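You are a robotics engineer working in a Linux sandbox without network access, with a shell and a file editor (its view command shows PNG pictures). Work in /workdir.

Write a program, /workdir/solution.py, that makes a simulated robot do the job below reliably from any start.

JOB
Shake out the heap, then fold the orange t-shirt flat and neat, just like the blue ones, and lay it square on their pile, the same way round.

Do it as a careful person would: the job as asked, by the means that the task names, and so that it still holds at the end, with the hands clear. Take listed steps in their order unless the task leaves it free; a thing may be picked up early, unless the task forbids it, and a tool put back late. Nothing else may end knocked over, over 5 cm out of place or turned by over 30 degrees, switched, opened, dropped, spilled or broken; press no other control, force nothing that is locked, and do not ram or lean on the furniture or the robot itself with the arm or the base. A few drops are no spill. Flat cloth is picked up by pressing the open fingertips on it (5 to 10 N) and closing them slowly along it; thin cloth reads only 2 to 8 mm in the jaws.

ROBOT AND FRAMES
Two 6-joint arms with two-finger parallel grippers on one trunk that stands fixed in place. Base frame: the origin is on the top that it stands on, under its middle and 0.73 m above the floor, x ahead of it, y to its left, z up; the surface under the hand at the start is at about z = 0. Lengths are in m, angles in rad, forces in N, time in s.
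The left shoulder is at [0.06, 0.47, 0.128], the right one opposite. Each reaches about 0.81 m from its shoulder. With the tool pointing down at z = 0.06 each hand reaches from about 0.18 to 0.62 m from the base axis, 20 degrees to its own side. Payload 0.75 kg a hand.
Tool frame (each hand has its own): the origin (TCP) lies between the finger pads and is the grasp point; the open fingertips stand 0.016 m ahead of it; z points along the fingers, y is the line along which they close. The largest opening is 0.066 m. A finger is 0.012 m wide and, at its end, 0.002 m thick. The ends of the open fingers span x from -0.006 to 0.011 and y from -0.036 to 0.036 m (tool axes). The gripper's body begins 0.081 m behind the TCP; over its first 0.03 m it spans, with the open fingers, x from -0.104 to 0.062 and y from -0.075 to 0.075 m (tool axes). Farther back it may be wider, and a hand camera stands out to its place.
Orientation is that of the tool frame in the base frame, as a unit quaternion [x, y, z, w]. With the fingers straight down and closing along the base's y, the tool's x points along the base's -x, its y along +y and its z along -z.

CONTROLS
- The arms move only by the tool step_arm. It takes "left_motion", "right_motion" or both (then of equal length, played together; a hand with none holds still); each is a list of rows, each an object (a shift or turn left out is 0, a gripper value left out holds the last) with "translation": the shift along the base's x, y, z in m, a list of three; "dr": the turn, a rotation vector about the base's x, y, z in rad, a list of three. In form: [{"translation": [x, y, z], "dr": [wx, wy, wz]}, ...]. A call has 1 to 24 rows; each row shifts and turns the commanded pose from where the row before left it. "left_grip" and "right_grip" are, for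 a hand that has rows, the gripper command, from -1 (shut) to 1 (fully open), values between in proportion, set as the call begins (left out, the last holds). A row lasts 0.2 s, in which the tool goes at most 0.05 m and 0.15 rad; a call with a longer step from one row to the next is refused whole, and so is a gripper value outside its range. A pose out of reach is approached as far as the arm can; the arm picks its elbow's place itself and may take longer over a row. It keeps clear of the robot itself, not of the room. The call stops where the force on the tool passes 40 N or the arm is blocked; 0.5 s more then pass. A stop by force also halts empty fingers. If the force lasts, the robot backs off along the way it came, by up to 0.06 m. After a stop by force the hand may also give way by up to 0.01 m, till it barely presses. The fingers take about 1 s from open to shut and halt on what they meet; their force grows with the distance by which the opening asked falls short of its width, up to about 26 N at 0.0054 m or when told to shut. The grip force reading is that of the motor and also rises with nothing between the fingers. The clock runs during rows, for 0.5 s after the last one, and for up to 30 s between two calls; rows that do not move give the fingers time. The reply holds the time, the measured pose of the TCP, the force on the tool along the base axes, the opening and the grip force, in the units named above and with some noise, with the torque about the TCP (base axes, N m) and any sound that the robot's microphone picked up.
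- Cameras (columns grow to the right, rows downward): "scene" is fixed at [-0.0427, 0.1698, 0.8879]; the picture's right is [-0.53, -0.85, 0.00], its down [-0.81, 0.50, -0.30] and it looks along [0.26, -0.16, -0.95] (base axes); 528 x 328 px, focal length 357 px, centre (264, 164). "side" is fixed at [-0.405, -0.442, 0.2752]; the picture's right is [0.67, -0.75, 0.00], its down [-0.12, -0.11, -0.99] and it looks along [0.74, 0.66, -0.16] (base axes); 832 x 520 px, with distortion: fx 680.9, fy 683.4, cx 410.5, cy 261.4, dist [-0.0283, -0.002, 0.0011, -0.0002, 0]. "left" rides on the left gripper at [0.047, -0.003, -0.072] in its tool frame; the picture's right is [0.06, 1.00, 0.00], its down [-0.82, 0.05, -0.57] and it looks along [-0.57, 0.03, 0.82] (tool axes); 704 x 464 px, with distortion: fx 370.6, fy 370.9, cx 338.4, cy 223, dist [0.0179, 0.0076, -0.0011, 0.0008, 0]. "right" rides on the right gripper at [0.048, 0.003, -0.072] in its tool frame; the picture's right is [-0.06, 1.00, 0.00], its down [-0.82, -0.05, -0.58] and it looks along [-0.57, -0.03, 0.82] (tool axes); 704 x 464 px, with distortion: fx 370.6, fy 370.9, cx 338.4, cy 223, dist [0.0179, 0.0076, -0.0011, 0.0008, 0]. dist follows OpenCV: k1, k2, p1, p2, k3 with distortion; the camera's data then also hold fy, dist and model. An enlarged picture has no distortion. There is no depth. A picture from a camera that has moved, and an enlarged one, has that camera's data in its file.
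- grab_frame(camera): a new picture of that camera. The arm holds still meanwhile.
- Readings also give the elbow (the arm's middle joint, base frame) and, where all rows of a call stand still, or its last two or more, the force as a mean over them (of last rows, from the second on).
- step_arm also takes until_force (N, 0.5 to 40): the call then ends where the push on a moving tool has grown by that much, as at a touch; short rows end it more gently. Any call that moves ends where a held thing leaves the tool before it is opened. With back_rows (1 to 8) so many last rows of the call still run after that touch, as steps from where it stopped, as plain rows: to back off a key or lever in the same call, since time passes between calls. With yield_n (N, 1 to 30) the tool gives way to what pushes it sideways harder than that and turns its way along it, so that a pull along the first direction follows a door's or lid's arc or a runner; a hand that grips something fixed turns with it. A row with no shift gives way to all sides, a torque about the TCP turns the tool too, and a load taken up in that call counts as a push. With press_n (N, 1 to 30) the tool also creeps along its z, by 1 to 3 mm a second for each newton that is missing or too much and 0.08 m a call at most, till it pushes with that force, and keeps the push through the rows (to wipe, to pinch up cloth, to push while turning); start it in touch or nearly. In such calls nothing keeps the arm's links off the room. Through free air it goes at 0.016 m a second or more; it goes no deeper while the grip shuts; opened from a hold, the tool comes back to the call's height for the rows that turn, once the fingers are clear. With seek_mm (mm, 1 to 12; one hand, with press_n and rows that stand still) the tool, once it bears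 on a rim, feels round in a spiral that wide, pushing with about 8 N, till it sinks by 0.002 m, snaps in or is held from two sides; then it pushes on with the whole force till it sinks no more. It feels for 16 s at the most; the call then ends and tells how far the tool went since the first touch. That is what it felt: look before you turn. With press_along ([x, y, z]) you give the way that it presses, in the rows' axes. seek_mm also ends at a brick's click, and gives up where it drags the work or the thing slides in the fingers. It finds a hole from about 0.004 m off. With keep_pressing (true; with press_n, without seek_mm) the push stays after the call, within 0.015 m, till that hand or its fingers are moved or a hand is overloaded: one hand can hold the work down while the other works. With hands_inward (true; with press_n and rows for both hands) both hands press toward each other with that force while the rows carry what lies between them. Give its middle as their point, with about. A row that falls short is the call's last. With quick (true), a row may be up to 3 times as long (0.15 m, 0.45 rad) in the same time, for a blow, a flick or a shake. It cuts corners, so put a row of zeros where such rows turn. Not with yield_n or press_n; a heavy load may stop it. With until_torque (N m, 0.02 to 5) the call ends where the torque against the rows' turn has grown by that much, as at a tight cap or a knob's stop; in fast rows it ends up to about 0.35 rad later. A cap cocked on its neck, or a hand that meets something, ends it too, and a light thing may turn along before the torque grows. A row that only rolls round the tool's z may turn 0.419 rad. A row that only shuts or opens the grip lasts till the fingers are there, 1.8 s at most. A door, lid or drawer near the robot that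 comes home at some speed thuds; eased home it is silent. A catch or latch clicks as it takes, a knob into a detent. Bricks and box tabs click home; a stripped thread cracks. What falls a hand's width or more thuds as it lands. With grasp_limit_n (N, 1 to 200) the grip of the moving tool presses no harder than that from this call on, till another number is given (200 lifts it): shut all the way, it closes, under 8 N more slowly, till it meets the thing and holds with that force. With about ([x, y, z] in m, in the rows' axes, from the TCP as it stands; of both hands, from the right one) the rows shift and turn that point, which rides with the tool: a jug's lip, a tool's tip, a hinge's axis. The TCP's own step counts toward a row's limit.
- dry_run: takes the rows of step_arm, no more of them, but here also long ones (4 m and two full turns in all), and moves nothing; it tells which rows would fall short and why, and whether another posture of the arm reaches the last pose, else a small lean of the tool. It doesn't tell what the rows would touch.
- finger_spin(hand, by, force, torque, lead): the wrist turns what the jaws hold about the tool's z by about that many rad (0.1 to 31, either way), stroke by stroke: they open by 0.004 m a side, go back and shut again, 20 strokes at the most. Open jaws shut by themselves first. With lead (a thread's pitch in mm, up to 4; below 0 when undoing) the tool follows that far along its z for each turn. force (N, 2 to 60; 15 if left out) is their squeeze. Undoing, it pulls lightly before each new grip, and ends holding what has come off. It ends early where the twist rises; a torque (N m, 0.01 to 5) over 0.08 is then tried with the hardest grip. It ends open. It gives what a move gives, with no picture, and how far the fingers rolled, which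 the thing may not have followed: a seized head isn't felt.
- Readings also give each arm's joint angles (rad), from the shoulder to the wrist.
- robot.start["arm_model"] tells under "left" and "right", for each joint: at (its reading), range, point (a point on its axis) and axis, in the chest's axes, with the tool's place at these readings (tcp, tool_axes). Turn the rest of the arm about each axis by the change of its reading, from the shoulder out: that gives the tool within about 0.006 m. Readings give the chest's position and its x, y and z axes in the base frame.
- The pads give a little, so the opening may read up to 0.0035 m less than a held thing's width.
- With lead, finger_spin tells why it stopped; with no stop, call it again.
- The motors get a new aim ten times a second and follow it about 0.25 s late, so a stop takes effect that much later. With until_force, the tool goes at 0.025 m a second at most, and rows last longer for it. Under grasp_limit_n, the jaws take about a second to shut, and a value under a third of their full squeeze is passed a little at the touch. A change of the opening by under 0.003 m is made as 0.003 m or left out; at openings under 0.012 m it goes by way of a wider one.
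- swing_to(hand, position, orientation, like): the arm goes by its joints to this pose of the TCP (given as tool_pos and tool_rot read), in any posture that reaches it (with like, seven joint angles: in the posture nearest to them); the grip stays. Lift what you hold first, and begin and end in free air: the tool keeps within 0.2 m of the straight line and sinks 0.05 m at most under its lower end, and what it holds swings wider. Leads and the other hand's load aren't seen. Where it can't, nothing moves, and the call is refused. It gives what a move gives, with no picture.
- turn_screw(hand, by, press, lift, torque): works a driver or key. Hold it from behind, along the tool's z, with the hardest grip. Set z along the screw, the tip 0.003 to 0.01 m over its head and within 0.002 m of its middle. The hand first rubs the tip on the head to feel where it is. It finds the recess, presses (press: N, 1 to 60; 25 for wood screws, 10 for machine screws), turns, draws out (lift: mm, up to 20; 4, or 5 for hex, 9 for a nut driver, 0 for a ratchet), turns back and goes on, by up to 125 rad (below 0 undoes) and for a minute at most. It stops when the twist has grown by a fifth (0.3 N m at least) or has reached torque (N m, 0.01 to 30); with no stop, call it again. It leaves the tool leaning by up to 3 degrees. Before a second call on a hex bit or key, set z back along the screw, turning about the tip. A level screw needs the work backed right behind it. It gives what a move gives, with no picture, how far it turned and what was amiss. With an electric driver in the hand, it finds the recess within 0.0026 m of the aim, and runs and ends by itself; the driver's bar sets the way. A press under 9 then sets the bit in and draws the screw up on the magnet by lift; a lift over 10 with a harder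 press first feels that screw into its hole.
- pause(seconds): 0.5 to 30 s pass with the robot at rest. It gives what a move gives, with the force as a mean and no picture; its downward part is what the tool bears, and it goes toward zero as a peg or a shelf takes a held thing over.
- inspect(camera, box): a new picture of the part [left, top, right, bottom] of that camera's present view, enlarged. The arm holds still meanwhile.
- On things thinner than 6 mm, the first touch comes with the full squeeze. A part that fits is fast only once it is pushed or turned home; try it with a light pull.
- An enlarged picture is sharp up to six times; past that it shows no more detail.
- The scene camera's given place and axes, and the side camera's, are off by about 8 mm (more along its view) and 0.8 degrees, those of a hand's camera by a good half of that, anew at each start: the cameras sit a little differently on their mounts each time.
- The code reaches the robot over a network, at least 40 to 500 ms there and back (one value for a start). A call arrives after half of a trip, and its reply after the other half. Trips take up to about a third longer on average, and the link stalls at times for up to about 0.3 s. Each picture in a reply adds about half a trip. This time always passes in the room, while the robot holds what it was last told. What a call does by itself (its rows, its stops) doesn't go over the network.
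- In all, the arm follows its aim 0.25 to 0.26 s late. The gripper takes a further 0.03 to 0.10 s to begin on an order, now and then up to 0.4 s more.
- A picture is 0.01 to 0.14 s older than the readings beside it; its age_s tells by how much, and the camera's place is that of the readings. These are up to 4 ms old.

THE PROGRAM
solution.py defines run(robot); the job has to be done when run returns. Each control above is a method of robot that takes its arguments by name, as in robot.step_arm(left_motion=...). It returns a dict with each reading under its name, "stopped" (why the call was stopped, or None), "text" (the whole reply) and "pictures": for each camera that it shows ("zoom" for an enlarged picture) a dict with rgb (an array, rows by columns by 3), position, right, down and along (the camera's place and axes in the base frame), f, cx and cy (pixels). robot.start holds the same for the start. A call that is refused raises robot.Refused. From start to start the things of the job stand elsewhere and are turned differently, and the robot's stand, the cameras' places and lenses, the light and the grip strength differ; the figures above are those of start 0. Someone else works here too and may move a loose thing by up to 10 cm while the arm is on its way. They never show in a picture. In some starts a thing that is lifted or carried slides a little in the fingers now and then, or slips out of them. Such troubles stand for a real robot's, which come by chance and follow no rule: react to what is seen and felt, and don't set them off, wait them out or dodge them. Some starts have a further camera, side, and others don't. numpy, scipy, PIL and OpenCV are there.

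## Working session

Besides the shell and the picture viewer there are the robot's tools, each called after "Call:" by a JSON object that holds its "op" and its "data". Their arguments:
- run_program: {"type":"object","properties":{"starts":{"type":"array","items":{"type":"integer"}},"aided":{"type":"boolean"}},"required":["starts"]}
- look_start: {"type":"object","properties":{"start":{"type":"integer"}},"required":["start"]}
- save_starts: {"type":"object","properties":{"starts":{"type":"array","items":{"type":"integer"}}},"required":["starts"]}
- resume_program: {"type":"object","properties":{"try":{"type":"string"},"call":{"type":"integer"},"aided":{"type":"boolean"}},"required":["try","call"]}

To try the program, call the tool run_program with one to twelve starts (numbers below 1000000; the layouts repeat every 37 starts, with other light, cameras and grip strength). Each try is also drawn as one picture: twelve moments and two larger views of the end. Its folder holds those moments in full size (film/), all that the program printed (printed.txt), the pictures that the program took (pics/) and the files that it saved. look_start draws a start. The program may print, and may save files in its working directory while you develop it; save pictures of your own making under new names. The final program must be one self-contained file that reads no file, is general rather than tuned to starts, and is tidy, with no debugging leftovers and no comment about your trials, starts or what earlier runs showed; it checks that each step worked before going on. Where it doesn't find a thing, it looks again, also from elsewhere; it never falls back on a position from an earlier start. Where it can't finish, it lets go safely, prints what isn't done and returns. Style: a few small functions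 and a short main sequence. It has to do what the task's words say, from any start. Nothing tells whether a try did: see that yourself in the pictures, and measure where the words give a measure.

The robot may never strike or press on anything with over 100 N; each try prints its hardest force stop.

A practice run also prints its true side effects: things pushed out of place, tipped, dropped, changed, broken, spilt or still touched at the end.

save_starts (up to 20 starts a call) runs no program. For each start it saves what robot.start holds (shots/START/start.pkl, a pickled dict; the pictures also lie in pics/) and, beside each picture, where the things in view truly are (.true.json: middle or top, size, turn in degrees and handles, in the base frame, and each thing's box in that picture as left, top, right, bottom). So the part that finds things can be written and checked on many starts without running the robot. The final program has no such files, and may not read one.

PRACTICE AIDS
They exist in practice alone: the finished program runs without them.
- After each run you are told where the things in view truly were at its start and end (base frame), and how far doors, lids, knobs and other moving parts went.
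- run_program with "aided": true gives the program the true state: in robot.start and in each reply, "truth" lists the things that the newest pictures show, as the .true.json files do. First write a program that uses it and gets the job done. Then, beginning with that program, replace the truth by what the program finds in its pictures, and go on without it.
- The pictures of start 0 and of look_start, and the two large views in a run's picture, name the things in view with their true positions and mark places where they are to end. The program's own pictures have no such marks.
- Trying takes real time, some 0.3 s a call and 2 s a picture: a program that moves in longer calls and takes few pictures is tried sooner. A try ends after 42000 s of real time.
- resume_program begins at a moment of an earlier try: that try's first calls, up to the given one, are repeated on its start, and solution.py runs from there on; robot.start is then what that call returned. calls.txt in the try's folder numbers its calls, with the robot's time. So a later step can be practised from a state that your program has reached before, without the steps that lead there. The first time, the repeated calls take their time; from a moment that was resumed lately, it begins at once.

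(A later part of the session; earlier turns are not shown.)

View /workdir/pics/m1.png

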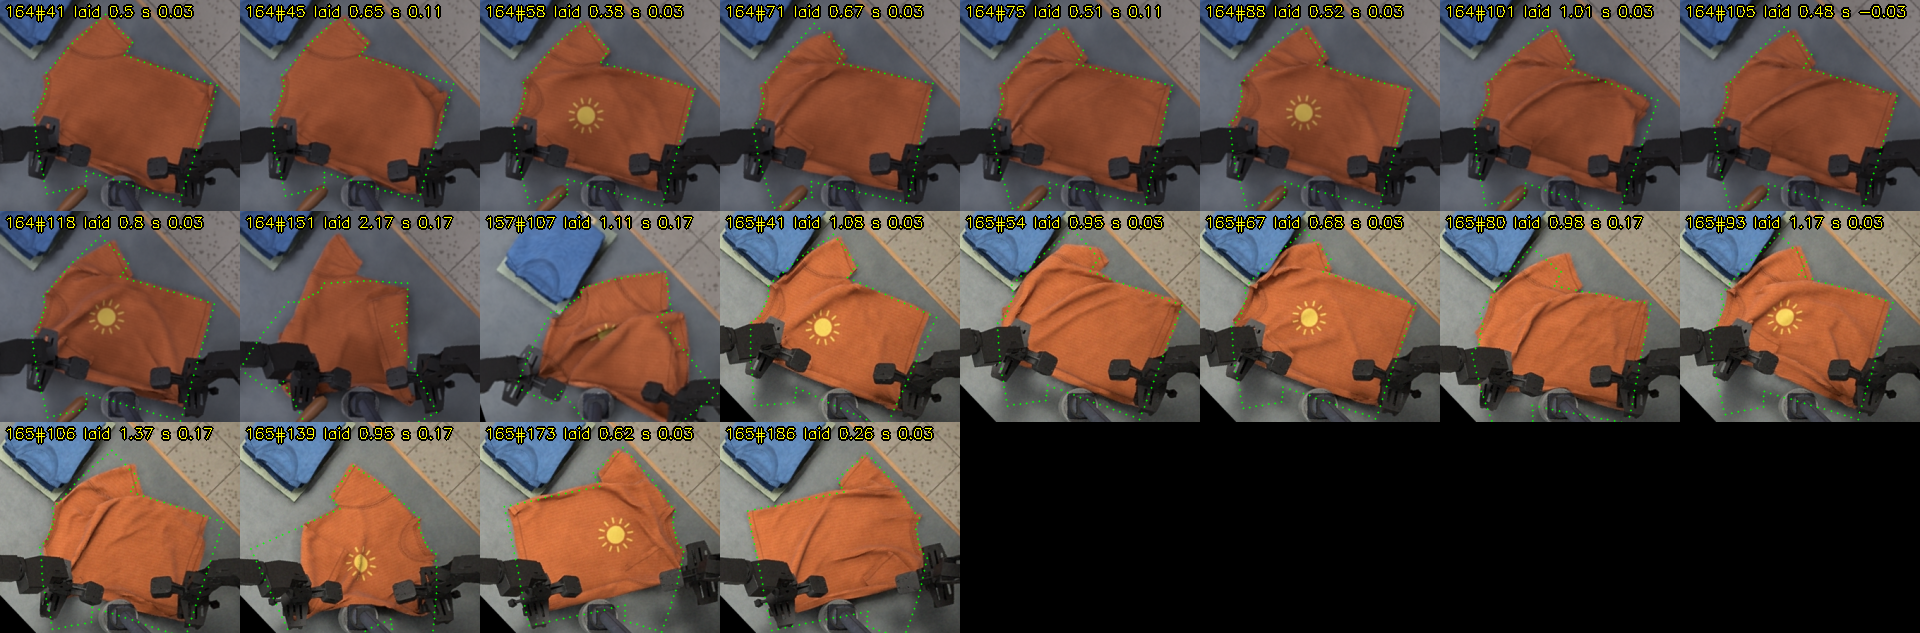

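```bash
cd /workdir && wc -l dev/job.py && sed -n 1,420p dev/job.py
```

```text
1135 dev/job.py
"""Shake out the orange t-shirt, fold it like the blue ones and lay it on their pile."""
from collections import namedtuple
from contextlib import suppress
from functools import partial
from itertools import product

import cv2
import numpy as np
from numpy.linalg import norm
from scipy import ndimage, stats
from scipy.spatial.transform import Rotation

HANDS = ("left", "right")
OTHER = {"left": "right", "right": "left"}
SIDE = {"left": 1.0, "right": -1.0}
SHOULDER = {h: np.array([0.06, 0.47 * SIDE[h], 0.128]) for h in HANDS}
LIMB, HAND_LENGTH, TIP, FULL_GAP = 0.303, 0.216, 0.016, 0.066
FARTHEST, WRIST_REACH, WRIST_BEND, WRIST_ROLL = 0.803, 0.58, (0.18, 2.0), 2.8

# Pictures are resampled onto this map of the table.
CELL = 0.002
GRID = np.stack(np.meshgrid(np.arange(0.9, -0.2, -CELL), np.arange(0.6, -0.5, -CELL), indexing="ij"), -1)

# The flat shirt, as (across, toward the hem) from its middle.
HALF_WIDTH, PILE_TOP, RUN_UP = 0.102, 0.053, 0.34
HALF = np.array([(0.03, -0.222), (0.058, -0.236), (0.16, -0.191), (0.268, -0.128), (0.215, -0.031),
                 (0.173, -0.041), (0.173, 0.236)])
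OUTLINE = np.vstack([HALF, HALF[::-1] * (-1, 1)])
BY_SLEEVE = np.array([(0.16, 0.22), (0.246, -0.122)])  # holds on a hem corner and that side's sleeve
BY_SHOULDER = np.array([(0.16, 0.22), (0.165, -0.175)])
SKEW = {"left": 0.65, "right": -0.12}  # of the hands that lay the folded shirt down
STEEP, LEVEL = 0.57, 0.17  # their fingers' dip on the table and above it
ALL_LAYERS = 0.0045  # of the folded shirt, in the jaws, at the least
PILE_SIZE = np.array([0.208, 0.228])
FOLDED = np.array([(0.06, -0.109), (0.1, -0.094), (0.101, 0.05), (0.095, 0.115)])


class Setback(Exception):
    """A step did not work out."""


def note(*a): pass


def require(condition, complaint):
    if not condition:
        raise Setback(complaint)


# ---------------------------------------------------------------- geometry

def at(xy, z):
    return np.array([xy[0], xy[1], z])


def direction(v):
    return np.arctan2(v[1], v[0])


def heading(angle):
    return np.stack([np.cos(angle), np.sin(angle)], -1)


def turned(points, angle):
    return points[..., :1] * heading(angle) + points[..., 1:] * heading(angle + np.pi / 2)


def reach(hand, xy):
    return norm(xy - SHOULDER[hand][:2], axis=-1)


def along(polygon, step):
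    return np.vstack([np.linspace(p, q, 1 + int(norm(q - p) / step), endpoint=False)
                      for p, q in zip(polygon, np.roll(polygon, -1, 0))])


class Site(namedtuple("Site", "middle angle hem_hand")):
    """A shirt lying crosswise before the robot, its hem toward one hand."""

    def point(self, away, toward_hem):
        return self.middle + turned(np.array([away, toward_hem * SIDE[self.hem_hand]]), self.angle)

    def local(self, xy):
        return turned(xy - self.middle, -self.angle) * (1, SIDE[self.hem_hand])

    def distance(self):
        return np.sum(self.middle * heading(self.angle), -1)

    def yaw(self, hand):
        return self.angle - SIDE[hand] * np.pi / 2

    def hands(self):
        return self.hem_hand, OTHER[self.hem_hand]


# ---------------------------------------------------------------- pictures

def cells(points):
    return np.rint((GRID[0, 0] - points) / CELL).astype(np.int32)


def sample(field, points):
    i = np.clip(cells(points), 0, np.array(field.shape) - 1)
    return field[i[..., 0], i[..., 1]]


def filled(polygon):
    return cv2.fillPoly(np.zeros(GRID.shape[:2], np.uint8), [cells(polygon)[:, ::-1].copy()], 1) > 0


def depth_in(mask):
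    """Distance from the mask's edge, positive inside."""
    inside, outside = (cv2.distanceTransform(m.astype(np.uint8), cv2.DIST_L2, 5).clip(0.5, 999) for m in (mask, ~mask))
    return (inside - outside) * CELL


def grown(mask, by):
    return depth_in(mask) > -by


def area(mask):
    return mask.sum() * CELL ** 2


def largest(mask):
    """The mask's largest patch, without holes and without narrow strips such as the table's wooden edge."""
    labels, _ = ndimage.label(ndimage.binary_opening(mask, iterations=2) & grown(grown(mask, -0.011), 0.018))
    return ndimage.binary_fill_holes(labels == 1 + np.argmax(np.bincount(labels.ravel(), minlength=2)[1:]))


def further_in(mask, xy, by):
    points = GRID[mask]
    distances = norm(points - xy, axis=1)
    return xy + by * heading(direction(points[distances < distances.min() + 0.05].mean(0) - xy))


def project(pic, points):
    d = points - pic["position"]
    depth = np.maximum(d @ pic["along"], 1e-3)
    x, y = d @ pic["right"] / depth, d @ pic["down"] / depth
    k1, k2 = pic.get("dist", (0, 0))[:2]
    r = np.minimum(x * x + y * y, 4)
    k = 1 + r * (k1 + r * k2)
    return np.stack([pic["cx"] + pic["f"] * x * k, pic["cy"] + pic.get("fy", pic["f"]) * y * k], -1)


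def top_view(pic, z=0.005, part=True):
    """The picture (or a part of it) as a map of the plane at height z; black where it shows nothing."""
    uv = project(pic, np.dstack([GRID, np.full(GRID.shape[:2], z)])).astype(np.float32) - 0.5
    return cv2.remap(np.maximum(pic["rgb"], 1) * part, uv[..., 0], uv[..., 1], cv2.INTER_LINEAR)


def channels(view):
    return cv2.GaussianBlur(view.astype(np.float32), (0, 0), 0.7).transpose(2, 0, 1)


def orange(view):
    r, g, b = channels(view)
    return (r > 0.98 * g) & (r > np.where(r > 245, 1.5, 1.7) * b) & (r > 35)


def blue(view):
    r, g, b = channels(view)
    return (b > 1.45 * r) & (b > 1.17 * g) & (b > 20)


def chest_print(view, cloth):
    r, g, b = channels(view)
    return (g > 0.72 * r) & (g > 1.2 * np.median(g[cloth])) & (r > 0.85 * np.median(r[cloth])) & grown(cloth, -0.01)


def shows_print(view, cloth):
    return area(chest_print(view, cloth)) > 4e-4


def wrinkles(view, plain):
    """How much the shading varies over these plain parts of the cloth."""
    fine, coarse = (ndimage.gaussian_filter(np.log(channels(view)[1] + 1) * plain, s) / ndimage.gaussian_filter(plain + 1e-6, s) for s in (1.2, 6))
    return np.std((fine - coarse)[plain])


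def free_table(view, cloth):
    """The plain surface that the cloth lies on."""
    log = np.log(view.astype(np.float32) + 12)
    slope = np.max([ndimage.gaussian_gradient_magnitude(log[..., c], 1.5) for c in range(3)], 0)
    plain = ((slope < 0.03) | grown(cloth, 0.022)) & view.any(2)
    labels, _ = ndimage.label(ndimage.binary_opening(plain, iterations=4))
    return grown(grown(labels == np.bincount(labels[cloth]).argmax(), 0.012), -0.006)


# ---------------------------------------------------------------- the shirt's outline
# A fit is (x, y, turn, fold normal, fold distance): the flat shirt, folded over along at most one line.

MAP_MIDDLE = GRID.mean((0, 1))
PATTERN = depth_in(filled(OUTLINE + MAP_MIDDLE))
RIM = along(OUTLINE, 0.03)


def past_fold(fit, q):
    normal = heading(fit[..., 3:4])
    return q[..., :1] * normal[..., :1] + q[..., 1:] * normal[..., 1:] - fit[..., None, 4:], normal


def placed(fit, q):
    d, normal = past_fold(fit, q)
    return turned(q - 2 * np.maximum(d, 0) * normal, fit[..., 2:3]) + fit[..., None, :2]


def fit_depth(fit, points):
    q = turned(points - fit[..., None, :2], -fit[..., 2:3])
    d, normal = past_fold(fit, q)
    layers = sample(PATTERN, q + MAP_MIDDLE), sample(PATTERN, q - 2 * d * normal + MAP_MIDDLE)
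    return np.minimum(-d[..., 0], np.maximum(*layers))


def search(cost, seeds, spread, breadth=300, rounds=50):
    """Minimise cost by shrinking random steps from the best of the seeds."""
    rng, costs = np.random.default_rng(0), cost(seeds)
    for keep, scale in zip(np.geomspace(breadth, 6, rounds).astype(int), np.geomspace(1, 0.05, rounds)):
        seeds, costs = seeds[np.argsort(costs)[:keep]], np.sort(costs)[:keep]
        trials = seeds + rng.normal(size=(max(3, breadth // keep), *seeds.shape)) * spread * scale
        trials, costs = np.vstack([seeds[None], trials]), np.vstack([costs, cost(trials)])
        seeds, costs = trials[costs.argmin(0), np.arange(len(seeds))], costs.min(0)
    return seeds[costs.argmin()], costs.min()


def misfit(*distances):
    return sum(np.log1p((d / 0.008) ** 2).mean(-1) for d in distances)


def edge_points(mask, hidden):
    """Points picked at random from the visible part of the mask's edge."""
    return np.random.default_rng(0).permutation(GRID[mask & ~ndimage.binary_erosion(mask) & ~grown(hidden & ~mask, 0.006)])[:200]


def fit_shirt(cloth, hidden, site=None, fold=1.0):
    """The best fit to the cloth's silhouette; given a site, that of a shirt lying about there, its near side folded at fold."""
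    edge, outside = edge_points(cloth, hidden)[:130], np.maximum(-depth_in(cloth | hidden), 0)
    require(len(edge) > 50, "too little of the shirt's edge is in view")

    def cost(fit):
        return misfit(fit_depth(fit, edge), sample(outside, placed(fit, RIM)))
    if site:
        guesses = (np.array([[*site.middle, site.angle + flip + turn, np.pi - flip, fold] for turn in np.linspace(-0.4, 0.4, 61)]) for flip in (0, np.pi))
        fits = [search(cost, seeds, [0.02, 0.02, 0.08, 0.06, 0.012], 60) for seeds in guesses]
        return min(fits, key=lambda f: f[1] + 0.3 * (site_of(f[0]).hem_hand != site.hem_hand))
    seeds = np.random.default_rng(0).uniform([-0.04, -0.04, 0, 0, 0], [0.04, 0.04, 2 * np.pi, 2 * np.pi, 0.55], (12000, 5))
    seeds[:, 4] **= 2
    seeds[:, :2] += GRID[cloth].mean(0) - placed(seeds, 0.75 * RIM).mean(1)
    return search(cost, seeds, [0.02, 0.02, 0.15, 0.2, 0.025], 700)


def flaw(cloth, hidden, fit, cost):
    """How far the cloth is from lying as flat as the fit (1 is good enough), and whether more so at the hem."""
    missing = np.maximum(-sample(depth_in(cloth | hidden), placed(fit, RIM)), 0)
    allowed = np.where(RIM[:, 1] > 0, 0.024, 0.014)
    return max(cost / 0.5, (missing / allowed)[abs(RIM[:, 0]) < 0.13].max()), missing @ np.sign(RIM[:, 1] - 0.03) > 0


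def site_of(fit):
    return Site(fit[:2], np.arctan(np.tan(fit[2])), "left" if np.cos(fit[2]) > 0 else "right")


# ---------------------------------------------------------------- the table

def aligned(pic, edge, guess):
    """The turn of the camera, close to the guess, that brings the cloth's edge in its picture onto these points."""
    view, place = top_view(pic, part=pic["clear"]), pic["position"]
    rays = np.c_[edge, np.full(len(edge), 0.005)] - place
    depth = depth_in(orange(view))

    def shown(turn):
        d = rays - np.cross(turn[..., None, :], rays)
        return place[:2] + d[..., :2] * rays[:, 2:] / d[..., 2:]
    rays = rays[sample(depth_in(view.any(2)), shown(guess)) > 0.03]
    if len(rays) < 15:
        return guess
    seeds = guess + np.random.default_rng(0).normal(0, 0.04, (1500, 3))
    return search(lambda turn: misfit(sample(depth, shown(turn))) + 30 * np.sum((turn - guess) ** 2, -1), seeds, 0.015, 60, 25)[0]


def blended(view, extra):
    """The view, with what it misses taken from the extra one."""
    valid = grown(extra.any(2), -0.006)
    both = valid & view.any(2)
    weight = np.where(valid, np.clip(depth_in(view.any(2)) / 0.03, 0, 1), 1)[..., None]
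    return weight * view + (1 - weight) * extra * np.median(view[both] / np.maximum(extra[both], 1), 0)


class Table:
    """A map of the table from the scene camera, filled in from a hand's camera where that shows too little."""

    def __init__(self, arms):
        self.arms, self.turns, self.clutter = arms, {h: np.zeros(3) for h in HANDS}, GRID[..., 0] < -0.03
        heap, view = self.look(whole=True)
        self.clutter = grown(orange(view) & ~grown(heap, 0.016), 0.004)
        self.seen = depth_in(view.any(2))
        self.free = free_table(view, heap)
        self.room = np.min([depth_in(self.free | (self.seen < 0.012)), norm(GRID, axis=2) - 0.05,
                            *(reach(h, GRID) - 0.11 for h in HANDS)], 0)
        self.shaking_site = self.best_site(self.lacks_to_shake, "left")
        self.lane = np.clip(self.shaking_site.middle[0] - 0.02, 0.17, 0.21)  # the x along which the shirt is drawn out
        self.sites = {h: self.best_site(self.lacks_to_fold, h) for h in HANDS}

    def look(self, whole=False):
        """The cloth's mask and the map."""
        view = top_view(self.arms.robot.grab_frame(camera="scene")["pictures"]["scene"])
        cloth, unseen = largest(orange(view) & ~self.clutter), ~view.any(2)
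        wanted = grown(cloth, 0.01) | (whole or area(cloth) < 0.003) & (norm(GRID - (0.22, 0), axis=2) < 0.22)
        for hand in HANDS:
            if area(wanted & unseen & (SIDE[hand] * GRID[..., 1] > 0)) > 0.0004 and not self.arms.holds(hand):
                view = blended(view, self.from_above(hand, edge_points(cloth, unseen)))
                cloth, unseen = largest(orange(view) & ~self.clutter), ~view.any(2)
        require(area(cloth) > 0.003, "the orange shirt is not in view")
        return cloth, view

    def from_above(self, hand, edge):
        arms, side = self.arms, SIDE[hand]
        with suppress(Setback):
            arms.go({hand: [arms.pose(hand, (0.34, 0.31 * side) - arms.offset[hand], 0.5, -3.1 * side, (0.68, -0.3 * side))]}, FULL_GAP, 0.1)
        pic = arms.picture(hand)
        arms.go({hand: [arms.parked(hand)]}, step=0.1)
        self.turns[hand] = aligned(pic, edge, self.turns[hand])
        note("turn", hand, self.turns[hand].round(3))
        pic.update({axis: Rotation.from_rotvec(self.turns[hand]).apply(pic[axis]) for axis in ("right", "down", "along")})
        return top_view(pic, part=pic["clear"])

    def hidden(self, cloth, view):
        """Where the map tells nothing of the cloth: off the free table, out of view or under an arm."""
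        return grown(~self.free | (view.max(2) < 0.6 * np.median(view[self.free & ~cloth & view.any(2)])), 0.006)

    def best_site(self, lacks, hem_hand):
        def cost(p):
            return np.sum(np.maximum(list(lacks(Site(p[..., :2], p[..., 2], hem_hand))), 0) ** 2, 0) + 1e-3 * p[..., 2] ** 2
        seeds = np.random.default_rng(0).uniform([0.1, -0.2, -0.8], [0.4, 0.2, 0.8], (2000, 3))
        p, c = search(cost, seeds, [0.01, 0.01, 0.05], 40, 20)
        note("site", hem_hand, p.round(3), round(c * 1000, 1))
        return Site(p[:2], p[2], hem_hand)

    def cramped(self, site, outline, ends):
        """By how much a shirt laid at the site lacks room or view, and the hands that lay it lack room or reach."""
        for q in outline:
            yield from (0.3 * (0.03 - sample(field, site.point(*q))) for field in (self.room, self.seen))
        for hand, (a, b) in ends:
            end = site.point(a, b)
            yield from (4 * (0.2 - reach(hand, end)), 4 * (0.15 - norm(end, axis=-1)), 0.4 * (0.05 - end[..., 0]),
                        0.5 * (reach(hand, site.point(RUN_UP, b)) - 0.66))

    def lacks_to_shake(self, site):
        yield from self.cramped(site, along(np.array([(-0.13, -0.27), (0.19, -0.1), (0.19, 0.1), (-0.13, 0.27)]), 0.06),
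                                [("left", (-0.11, 0.24)), ("right", (-0.11, -0.24))])
        yield from (9 * (0.18 - site.distance()), 0.2 * (site.distance() - 0.22))
        for hand in HANDS:
            sleeve = site.point(0.18, -0.03 * SIDE[hand])
            yield from (2 * (0.04 - sample(self.room, sleeve)), 2 * (reach(hand, sleeve) - 0.66))

    def lacks_to_fold(self, site):
        yield from self.cramped(site, RIM[RIM[:, 0] > -0.18][::2], zip(site.hands(), (0.02, 0) + BY_SLEEVE * (-1, 1)))
        yield from self.cramped(site, [], [(OTHER[site.hem_hand], (0.02, 0) + BY_SHOULDER[1] * (-1, 1))])
        yield from (0.02 - sample(self.room, site.point(a, b)) for a in (-0.11, 0.11) for b in np.linspace(-0.23, 0.23, 14))
        for hand, q in zip(site.hands(), BY_SLEEVE):
            yield from (4 * (0.035 - sample(self.room, site.point(*q))), reach(hand, site.point(*q)) - 0.56)
        yield from (3 * (reach(site.hem_hand, site.point(0.1, -0.18)) - 0.69),
                    3 * (reach(OTHER[site.hem_hand], site.point(0.08, 0.22)) - 0.72), 9 * (0.2 - site.distance()))

    def hold_near(self, cloth, hand, xy, depth=0.013):
        """The spot just inside the cloth's edge that the hand can pinch nearest to xy, and how far off it is."""
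        points = GRID[cloth]
        misses = norm(points - xy, axis=1) + 2 * abs(depth_in(cloth)[cloth] - depth) + ~self.can_pinch(hand, points)
        return points[misses.argmin()], misses.min()

    def can_pinch(self, hand, xy):
        return (sample(self.room, xy) > 0.022) & (abs(reach(hand, xy + self.arms.offset[hand]) - 0.445) < 0.275) & (norm(xy, axis=-1) > 0.11)


# ---------------------------------------------------------------- the arms
# A pose is (x, y, z, yaw, tilt x, tilt y): the fingertips' place, the heading across which they close,
# and the way and angle by which the fingers lean from straight down.

def tilted(tilt):
    return Rotation.from_rotvec(tilt @ np.array([(0, -1, 0), (1, 0, 0)]))


def fingers(tilt):
    return tilted(tilt).apply([0, 0, -1])


def moved(pose, by):
    return pose + np.pad(by, (0, 6 - len(by)))


def within_reach(arm, yaw, tilt):
    """The yaw and tilt nearest to those asked with which the fingertips get to arm from the shoulder."""
    leans, outward = np.linspace(-1, 2, 301), heading(direction(arm))
    sideways = tilt - np.dot(tilt, outward) * outward
    tilts = tilt - np.clip((norm(arm) - 0.72) / 0.05, 0, 1) * sideways + leans[:, None] * outward
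    wrists = arm - HAND_LENGTH * fingers(tilts)
    span = norm(wrists, axis=1)
    slopes = np.arccos(wrists[:, 2] / span) + np.arccos(np.minimum(span / (2 * LIMB), 1))
    bends = np.pi - np.sum(tilts * heading(direction(wrists.T)), 1) - slopes
    i = np.argmin(np.maximum(span - WRIST_REACH, 0) + abs(bends - np.clip(bends, *WRIST_BEND)) + 0.055 * abs(leans))
    _, elbow_axis, forearm = Rotation.from_euler("ZY", [direction(wrists[i]), slopes[i]]).as_matrix().T
    wrist_axis = tilted(-tilts[i]).apply(np.cross(forearm, fingers(tilts[i])) + 0.1 * elbow_axis)
    unrolled = direction([wrist_axis[1], -wrist_axis[0]])
    return unrolled if yaw is None else np.clip(yaw, unrolled - WRIST_ROLL, unrolled + WRIST_ROLL), *tilts[i]


def reachable(hand, pose):
    return np.array([*pose[:3], *within_reach(pose[:3] - SHOULDER[hand], pose[3], pose[4:])])


def steps_between(start, end, count):
    """The TCP's shifts and turns along the way from one pose to another."""
    poses = np.linspace(start, end, count + 1)
    turns = tilted(poses[:, 4:]) * Rotation.from_rotvec(poses[:, 3:4] * (0, 0, 1))
    return np.diff(poses[:, :3] - TIP * fingers(poses[:, 4:]), axis=0), (turns[1:] * turns[:-1].inv()).as_rotvec()


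class Arms:
    """Both arms, moved by the places of their fingertips."""
```

```bash
cd /workdir && sed -n 420,800p dev/job.py
```

```text
    """Both arms, moved by the places of their fingertips."""

    def __init__(self, robot):
        self.robot, self.now = robot, robot.start
        self.aim = {h: self.measured(h) for h in HANDS}
        self.offset = {h: np.zeros(2) for h in HANDS}  # from the scene camera's map to each hand's own

    def measured(self, hand):
        turn, joints = Rotation.from_quat(self.now[hand + "_tool_rot"]), self.now[hand + "_joint angles"]
        ahead = turn.apply([0, 0, 1])
        tilt = np.arctan2(norm(ahead[:2]), -ahead[2]) * heading(direction(ahead))
        yaw = np.unwrap([SIDE[hand] * (joints[-1] - joints[0]), direction((tilted(-tilt) * turn).apply([-1, 0, 0]))])[1]
        return np.array([*self.now[hand + "_tool_pos"] + TIP * ahead, yaw, *tilt])

    def tip(self, hand):
        return self.measured(hand)[:3] - at(self.offset[hand], 0)

    def holds(self, hand, least=0.0004):
        return least < self.now[hand + "_finger_gap"] < 0.025

    def pose(self, hand, xy, z, yaw=None, tilt=(0, 0)):
        tip = at(xy + self.offset[hand], z)
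        return np.array([*tip, *within_reach(tip - SHOULDER[hand], yaw, tilt)])

    def withdrawn(self, hand, by):
        return moved(self.aim[hand], -by * fingers(self.aim[hand][4:]))

    def shifted(self, hand, by):
        return reachable(hand, moved(self.aim[hand], by))

    def parked(self, hand):
        return self.pose(hand, (0.29, 0.42 * SIDE[hand]), 0.18)

    def call(self, rows, ends, gap, **options):
        grips = {} if gap is None else {h + "_grip": 2 * gap / FULL_GAP - 1 for h in rows}
        self.now = self.robot.step_arm(**{h + "_motion": r for h, r in rows.items()}, **grips, **options)
        pressed = np.array(options.get("press_along", (0, 0, 0)))
        for h in ends:
            pose = self.measured(h)
            ends[h] = moved(ends[h], ((pose - ends[h])[:3] @ pressed + 0.006) * pressed)
            sag = 0.01 if rows[h][-1]["translation"][2] < -0.01 else 0.05  # friction holds a rising arm low
            lag = np.clip(ends[h] - pose, (-0.01, -0.01, -0.01, -0.1, -0.1, -0.1), (0.01, 0.01, sag, 0.1, 0.1, 0.1))
            self.aim[h] = pose if self.now["stopped"] else pose + lag
        require(not self.now["stopped"], self.now["stopped"])
        require(all(norm((ends[h] - self.aim[h])[:2]) < 0.03 for h in ends), "an arm fell short of its aim")

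    def go(self, paths, gap=None, step=0.049, **options):
        """Lead each hand through its list of poses, the hands keeping time with each other."""
        rows, poses = {h: [] for h in paths}, {h: [self.aim[h]] for h in paths}
        for i in range(max(map(len, paths.values()))):
            legs = {h: (poses[h][-1], path[min(i, len(path) - 1)]) for h, path in paths.items()}
            longest = 8 * norm([steps_between(*leg, 8) for leg in legs.values()], axis=3).max((0, 2))
            count = 1 + int(max(longest / (step, max(0.145, 3 * step))))
            for h, leg in legs.items():
                rows[h] += [{"translation": d.tolist(), "dr": w.tolist()} for d, w in zip(*steps_between(*leg, count))]
                poses[h] += list(np.linspace(*leg, count + 1)[1:])
        if step > 0.05:
            options["quick"] = True
        for i in range(0, max(map(len, rows.values())), 24):
            self.call({h: rows[h][i:i + 24] for h in paths}, {h: poses[h][:i + 25][-1] for h in paths}, gap, **options)

    def carry(self, paths, **options):
        self.go(paths, **options)
        require(all(map(self.holds, paths)), "the cloth slipped from the fingers")

    def settle(self, poses):
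        """Make up for what the soft joints have left of the way to these poses."""
        with suppress(Setback):
            for _ in range(4):
                rest = {h: np.clip(pose - self.measured(h), -0.02, 0.02)[:3] for h, pose in poses.items()}
                if np.abs(list(rest.values())).max() < 0.004 or any(norm(self.now[h + "_ft_force"]) > 30 for h in poses):
                    break
                self.go({h: 2 * [moved(self.aim[h], rest[h])] for h in poses})

    def apart(self):
        return (self.tip("left") - self.tip("right"))[:2]

    def tauten(self):
        """Draw the hands apart until the cloth between them is taut."""
        across = heading(direction(self.apart()))
        self.go({h: [moved(self.aim[h], 0.01 * SIDE[h] * across)] for h in HANDS})
        self.go({"left": 20 * [self.aim["left"]]}, press_n=5, press_along=at(across, 0).tolist())

    def let_go(self, hands=HANDS, gap=0.035, brush=None):
        """Open the fingers and draw them back, or on by the shift brush to wipe the held edge flat; then park."""
        paths = {}
        for h in hands:
            back = -fingers(self.aim[h][4:])
            clear = 0.04 * back if brush is None else at(brush, 0.012)
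            paths[h] = [self.shifted(h, by) for by in (0.001 * back, 0.002 * back, clear / 2, clear, clear + 0.01 * back + (0, 0, 0.06))] + [self.parked(h)]
        self.go(paths, gap, 0.09)

    def picture(self, hand):
        """The hand camera's picture, with a mask of the part that is clear of the fingers."""
        pic = dict(self.robot.grab_frame(camera=hand)["pictures"][hand])
        u, v = project(pic, self.measured(hand)[:3])
        rows, columns = np.indices(pic["rgb"].shape[:2])[..., None]
        between = (5 * self.now[hand + "_finger_gap"] - 0.06) * pic["f"] + 0.3 * np.maximum(rows - v, 0)
        return {**pic, "clear": (rows < v - 0.11 * pic["f"]) | (abs(columns - u) < between)}

    def sight(self, hand, xy, cloth, colour=orange, z=0.005):
        """Match the hand camera's view of the cloth near xy with the map, and so correct that hand's offset."""
        pic = self.picture(hand)
        found = colour(top_view(pic, z))
        known = grown(top_view(pic, z, pic["clear"]).any(2), -0.003) & (norm(GRID - xy - self.offset[hand], axis=2) < 0.08)
        if found[known].sum() < 60:
            return
        steps = np.arange(-0.04, 0.041, CELL)
        shifts = np.stack(np.meshgrid(steps, steps), -1).reshape(-1, 2)
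        wrong = (sample(cloth, GRID[known][::3] - self.offset[hand] - shifts[:, None]) != found[known][::3]).mean(1)
        best = np.argmin(wrong + 30 * np.sum(shifts ** 2, 1))
        slant = (xy + self.offset[hand] - pic["position"][:2]) / (pic["position"][2] - z)
        doubt = np.clip(norm(slant) - 0.7, 0, 1) * (shifts[best] @ slant) / (slant @ slant)  # seen aslant, raised cloth seems farther off
        if wrong[best] < 0.2:
            self.offset[hand] = np.clip(self.offset[hand] + shifts[best] - doubt * slant, -0.05, 0.05)
        note("sight", hand, xy.round(3), self.offset[hand].round(3), round(wrong[best], 3))

    def over(self, hand, spot, z, back=0.0):
        xy, yaw, *tilt = spot
        pose = self.pose(hand, xy, z, yaw, *tilt)
        if reach(hand, xy + self.offset[hand]) > 0.59:  # only fingers that close across their lean both meet the table
            level = self.pose(hand, xy, z)[3]
            pose = self.pose(hand, xy, z, level + np.pi * np.fix((pose[3] - level) / 2.2), *tilt)
        return reachable(hand, moved(pose, -back * fingers(pose[4:])))

    def hover(self, spots, gap, z=0.0):
        self.go({h: [self.over(h, s, z + up, 0.05) for up in (0.07, 0.025)] for h, s in spots.items()}, gap, 0.07)

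    def press(self, paths, gap=None, step=0.049, force=6):
        self.go(paths, gap, step, press_n=force, press_along=[0, 0, -1])

    def touch(self, spots, z=0.0):
        """Press the open fingertips on each hand's (place, yaw, tilt)."""
        for slack in (0.0, 0.01):
            low = {h: z + slack + np.interp(reach(h, s[0]), (0.55, 0.72), (0.004, 0.022)) for h, s in spots.items()}
            with suppress(Setback):
                self.go({h: [self.over(h, s, low[h] + 0.03)] for h, s in spots.items()})
                return self.press({h: [self.over(h, s, low[h] + up) for up in [0.012] + 6 * [0]] for h, s in spots.items()})

    def pinch(self, spots, z=0.0):
        """Touch the spots and close the fingers; True if all hold cloth."""
        self.touch(spots, z)
        for _ in range(2):
            with suppress(Setback):
                self.press({h: [self.withdrawn(h, 0.0004 * i) for i in range(1, 6)] for h in spots}, 0)
                break
        return all(map(self.holds, spots))

    def creep(self, goals):
        """Slide the fingertips along the table to these places."""
        for move in (partial(self.press, force=3), self.go, self.go):
            with suppress(Setback):
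                return move({h: [self.shifted(h, at(xy + self.offset[h] - self.aim[h][:2], 0.002))] for h, xy in goals.items()}, step=0.0035)

    def slip_out(self, hands, z, gap):
        """Open the hands at the height z and draw their lower fingers out from under the cloth; then park."""
        self.go({h: 2 * [self.shifted(h, (0, 0, z - self.aim[h][2]))] for h in hands})
        way = (0, 0.001), (0, 0.002), (0, 0.003), (0.06, 0.025)
        self.go({h: [self.shifted(h, at(-by * heading(direction(self.aim[h][4:])), up)) for by, up in way] for h in hands}, gap, 0.02)
        self.let_go(hands, gap)

    def take(self, spots, cloth, gap=0.036, least=0.0004):
        """Pinch the cloth at each hand's spot, again where the jaws hold less than least."""
        for _ in range(3):
            self.hover(spots, gap)
            for h, (xy, *_) in spots.items():
                self.sight(h, xy, cloth)
            self.pinch(spots)
            spots = {h: (further_in(cloth, xy, 0.004), *rest) for h, (xy, *rest) in spots.items() if not self.holds(h, least)}
            if not spots:
                return True
            self.go({h: [self.withdrawn(h, by) for by in (0.005, 0.012)] for h in spots}, gap)
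        return False


# ---------------------------------------------------------------- spreading

def far_tip(table, cloth, hand, origin):
    """A spot just inside that end of the cloth which is farthest from origin."""
    points = GRID[cloth]
    points = points[table.can_pinch(hand, points)]
    require(len(points), "the shirt is out of reach")
    return further_in(cloth, points[norm(points - origin, axis=1).argmax()], 0.016)


def trail(arms, table, hand, length):
    """Let the shirt hang from one hand and draw it out on the table toward that hand's side."""
    y = min(length - 0.33, 0.06)
    way = (-0.08, 0.3), (y, length + 0.03), (y - 0.05, length - 0.05), (-0.2, 0.15), (0.2 - length if length < 0.5 else -0.33, 0.13)
    arms.carry({hand: [arms.pose(hand, (table.lane + 0.04 * (y < -0.3), -y * SIDE[hand]), z) for y, z in way]}, step=0.07)


def take_far_tip(arms, table, hand, origin):
    for _ in range(3):
        cloth, _ = table.look()
        spot = far_tip(table, cloth, hand, origin)
        note("tip", spot)
        require(not arms.holds(OTHER[hand]) or norm(spot - arms.tip(OTHER[hand])[:2]) > 0.25, "the shirt hangs bunched up")
        if arms.take({hand: (spot, None)}, cloth, 0.04):
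            return
        arms.let_go([hand])
    raise Setback("the end of the shirt could not be picked up")


def lean_back(xy):
    """A tilt that keeps the wrist out in front while the fingertips come close to the robot."""
    return np.clip((xy[0] - 0.1) / HAND_LENGTH, -0.45, 0), 0


def shake_and_lay(arms, ends, far_end, angle):
    """Shake the shirt and draw it onto the table against the heading angle, from far_end to the hands' ends."""
    away = heading(angle)
    drops = {h: (far_end - ends[h]) @ away for h in HANDS}

    def hanging(h, ahead, above):
        return at(ends[h] + (drops[h] + ahead) * away, drops[h] + above)

    def lead(way, step):
        arms.carry({h: [arms.pose(h, p[:2], p[2], angle - SIDE[h] * np.pi / 2, lean_back(p)) for p in way(h)] for h in HANDS}, step=step)
    run_up = max(a for a in np.arange(-0.2, 0.11, 0.01) if a == -0.2 or all(norm(hanging(h, a, 0.04) - SHOULDER[h]) < 0.75 for h in HANDS))
    lead(lambda h: [hanging(h, run_up - 0.16, 0.06)], 0.07)
    lead(lambda h: [hanging(h, run_up - 0.09 - 0.08 * (i % 2), 0.09 - 0.05 * (i % 2)) for i in range(5)], 0.13)
    lead(lambda h: [hanging(h, run_up, 0.04), hanging(h, run_up, 0.02), at(ends[h] + 0.05 * away, 0.06), at(ends[h], 0.03)], 0.049)


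def put_down(arms):
    middle = (arms.tip("left") + arms.tip("right")) / 2
    arms.go({h: [moved(arms.aim[h], at(0.05 * (middle - arms.tip(h)), -0.018))] for h in HANDS})
    arms.let_go()


def loosen(arms, table):
    """Pick up the heap by its middle, be it on the table or on the pile, and draw it out. Returns the hand used."""
    spot = GRID.reshape(-1, 2)[np.argmax(depth_in(table.look()[0]))]
    on_table = sample(table.free, spot)
    if not on_table:
        camera = arms.robot.start["pictures"]["scene"]["position"]
        spot = spot + (camera[:2] - spot) * (PILE_TOP + 0.02) / camera[2]
    hand = "right" if on_table and reach("right", spot) < 0.7 else min(HANDS, key=lambda h: reach(h, spot))
    for z in (0.05, 0) if on_table else (0.062, 0.056):
        arms.hover({hand: (spot, None)}, 0.04, z)
        if arms.pinch({hand: (spot, None)}, z):
            break
    arms.carry({hand: [arms.shifted(hand, (0, 0, 0.22))]})
    trail(arms, table, hand, 0.38)
    arms.let_go([hand])
    return hand


def shake_out(arms, table):
    """Go hand over hand to two far ends of the shirt, shake it between them and lay it down."""
    site, (cloth, _) = table.shaking_site, table.look()
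    origin = (table.lane, 0.4 * SIDE[loosen(arms, table)]) if area(cloth & table.free) < 0.05 else (-0.5, 0)
    take_far_tip(arms, table, "right", origin)
    trail(arms, table, "right", 0.53)
    take_far_tip(arms, table, "left", (table.lane, -0.4))
    span = min(0.52, norm(arms.apart()) + 0.45 * arms.tip("right")[2])
    note("span", round(span, 3))
    shake_and_lay(arms, {h: site.point(-0.11, SIDE[h] * span / 2) for h in HANDS}, site.point(0.24, 0), site.angle)
    put_down(arms)


def open_side(table, cloth, fit, holds, hands):
    """How badly these holds on the flat shirt lie for the hands (1 is too bad), and the hands' spots."""
    d, normal = past_fold(fit, holds)
    doubled = np.sum(abs(d[:, 0]) * (sample(PATTERN, holds - 2 * d * normal + MAP_MIDDLE) > -0.01))
    buried = sum(abs(sample(depth_in(cloth), placed(fit, RIM[norm(RIM - q, axis=1) < 0.06]))).mean() for q in holds)
    spots, misses = zip(*(table.hold_near(cloth, h, p) for h, p in zip(hands, placed(fit, holds))))
    trouble = 5 * (doubled + buried + sum(misses)) + 1.5 * max(0, max(map(reach, hands, spots)) - 0.55)
    crowded = norm(spots[0] - spots[1]) < 0.26 or SIDE[hands[0]] * (spots[0] - spots[1])[1] < -0.15
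    return trouble + crowded, {h: (p, direction(q - p)) for h, p, q in zip(hands, spots, spots[::-1])}


def take_side(arms, table, site):
    """Pinch one side of the shirt; of one laid at a site, the far side. Returns the hem's hand and the holds, or None.

    Held by the shoulder it is laid flatter than by the sleeve."""
    for _ in range(3):
        cloth, view = table.look()
        if area(cloth) < 0.07:
            return None
        hidden = table.hidden(cloth, view) | (site.local(GRID)[..., 0] < -0.08 if site else False)
        (fit, cost), front_up, choices = fit_shirt(cloth, hidden, site), shows_print(view, cloth), []
        note("fit", fit.round(3).tolist(), round(cost, 2), "area", round(area(cloth), 3), "flaw", round(flaw(cloth, hidden, fit, cost)[0], 2), front_up)
        for side, hands, holds in product([SIDE[site_of(fit).hem_hand]] if site else (1, -1), (HANDS, HANDS[::-1]), (BY_SLEEVE, BY_SHOULDER)):
            trouble, spots = open_side(table, cloth, fit, holds * (side, 1), hands)
            lands_on_front = front_up == (side == SIDE[hands[0]])
            rolled_up = site and norm(spots["left"][0] - spots["right"][0]) < norm(holds[0] - holds[1]) - 0.06
            if trouble < 1 and not rolled_up:
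                note("side", side, hands[0], holds is BY_SLEEVE, lands_on_front, round(trouble, 2))
                choices.append((trouble + 0.3 * (holds is BY_SLEEVE) - 0.12 * lands_on_front, spots, hands[0], holds))
        if cost > (1.9 if site else 1.25) or not choices:
            return None
        _, spots, hem_hand, holds = min(choices, key=lambda choice: choice[0])
        if arms.take(spots, cloth):
            return hem_hand, holds
        arms.let_go()
    return None


def lay_sideways(arms, site, holds, pinched, slant):
    """Shake the shirt, its held side drawn taut from the length pinched, and lay it at the site.

    By slant, the hem's hand is held higher, so that the shoulders do not roll in."""
    ends = np.array([site.point(0.02 - a, b) for a, b in holds])
    full = norm(ends[0] - ends[1])
    note("hold", holds is BY_SLEEVE, round(pinched, 3))
    ends = ends.mean(0) + np.clip(full, pinched + 0.01, pinched + 0.028) / full * (ends - ends.mean(0))
    shake_and_lay(arms, dict(zip(site.hands(), ends)), site.point(0.265, -0.128), site.angle - slant * SIDE[site.hem_hand])


def lay_to_fold(arms, table, site, holds, tolerance):
    """Lay the shirt, held by one side, at the site. Returns where it lies, and whether flat on its front."""
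    pinched, slant = norm(arms.apart()), 0.17 if holds is BY_SLEEVE else 0.03
    for _ in range(2):
        lay_sideways(arms, site, holds, pinched, slant)
        cloth, view = table.look()
        hidden = table.hidden(cloth, view) | (site.local(GRID)[..., 0] < -0.1)
        fit, cost = fit_shirt(cloth, hidden, site)
        laid, (rumpled, at_hem) = site_of(fit), flaw(cloth, hidden, fit, cost)
        astray = max(norm(laid.local(arms.tip(h)[:2]) - (0.02 - a, b)) for h, (a, b) in zip(laid.hands(), holds))
        note("laid", fit.round(3).tolist(), round(cost, 2), "s", slant, "flaw", round(rumpled, 2), "astray", round(astray, 3), "print", shows_print(view, cloth), "apart", round(norm(arms.apart()), 3))
        foldable = astray < 0.075 and pinched > norm(holds[0] - holds[1]) - 0.015 - 0.02 * tolerance and not shows_print(view, cloth)
        if not foldable or not tolerance < rumpled < 2.5:
            break
        slant += -0.06 if at_hem else 0.08
    return laid, foldable and rumpled < tolerance


# ---------------------------------------------------------------- folding

def crease(table, site, sign):
    """The line (slope and distance from the middle) of the folded edge on one side of the shirt, or None."""
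    cloth, view = table.look()
    a, b = site.local(edge_points(cloth, table.hidden(cloth, view))).T
    on = (abs(sign * a - 0.11) < 0.045) & (abs(b - 0.02) < 0.19)
    return stats.theilslopes(sign * a[on], b[on], method="joint")[:2] if on.sum() > 6 and np.ptp(b[on]) > 0.08 else None


def fold_side(arms, table, site, holds, sign, line):
    """Turn the held side of the shirt (the far one if sign is 1) over, until it creases at the distance line from the middle."""
    def pose(hand, a, b, z, turn):
        xy = site.point(sign * a, b)
        return arms.pose(hand, xy, z, site.yaw(hand), sign * max(0.19 * turn, sign * lean_back(xy)[0]) * heading(site.angle))
    ends, paths = {}, {}
    for h, held, taken_up in zip(site.hands(), holds[:, 0], (0.014, 0.025 if holds is BY_SLEEVE else 0.014)):
        a, b = site.local(arms.tip(h)[:2])
        held = min(held, abs(a) + 0.04)
        ends[h] = np.array([2 * line - held + taken_up + 0.015 * (sign < 0), b])
        paths[h] = [pose(h, np.interp(np.cos(t), (-1, 1), (ends[h][0], abs(a))), b, 0.016 + 0.6 * (held - line) * np.sin(t), t)
                    for t in np.linspace(0, np.pi, 6)[1:]]
    arms.carry(paths, step=0.045)
    least = {h: end + (0.012, 0) for h, end in ends.items()}  # a narrower flap springs open
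    for _ in range(3):
        found = crease(table, site, sign)
        excess = {h: np.clip(np.polyval(found, 0.8 * b) - line, (a - least[h][0]) / 1.6, 0.02) if found else 0.0 for h, (a, b) in ends.items()}
        note("crease", sign, round(line, 3), found and np.round(found, 3), {h: round(x, 3) for h, x in excess.items()})
        if max(map(abs, excess.values())) < 0.004:
            break
        ends = {h: end - (1.6 * excess[h], 0) for h, end in ends.items()}
        arms.carry({h: [pose(h, *end, z, np.pi) for z in (0.03, 0.016, 0.016)] for h, end in ends.items()})
    arms.let_go(brush=-sign * 0.035 * heading(site.angle))


def fold_far_side(arms, table, site, tolerance):
    """Fold in the second side, unless the shirt shows itself rumpled. Returns where it then lies, or None."""
    for _ in range(3):
        cloth, view = table.look()
        hidden = table.hidden(cloth, view)
        fit, cost = fit_shirt(cloth, hidden, site, HALF_WIDTH)
        site, excess = site_of(fit), fit[4] - HALF_WIDTH
        trouble, spots = open_side(table, cloth, fit, BY_SLEEVE * (SIDE[site.hem_hand], 1), site.hands())
        note("fit", fit.round(3).tolist(), round(cost, 2), "area", round(area(cloth), 3), "flaw", round(flaw(cloth, hidden, fit, cost)[0], 2), "far", round(trouble, 2))
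        if trouble > 1 or max(flaw(cloth, hidden, fit, cost)[0], abs(excess) / 0.012) > tolerance + 0.35:
            return None
        if arms.take(spots, cloth):
            fold_side(arms, table, site, BY_SLEEVE, 1, HALF_WIDTH - 0.4 * excess)
            return site
        arms.let_go()
    return None
```

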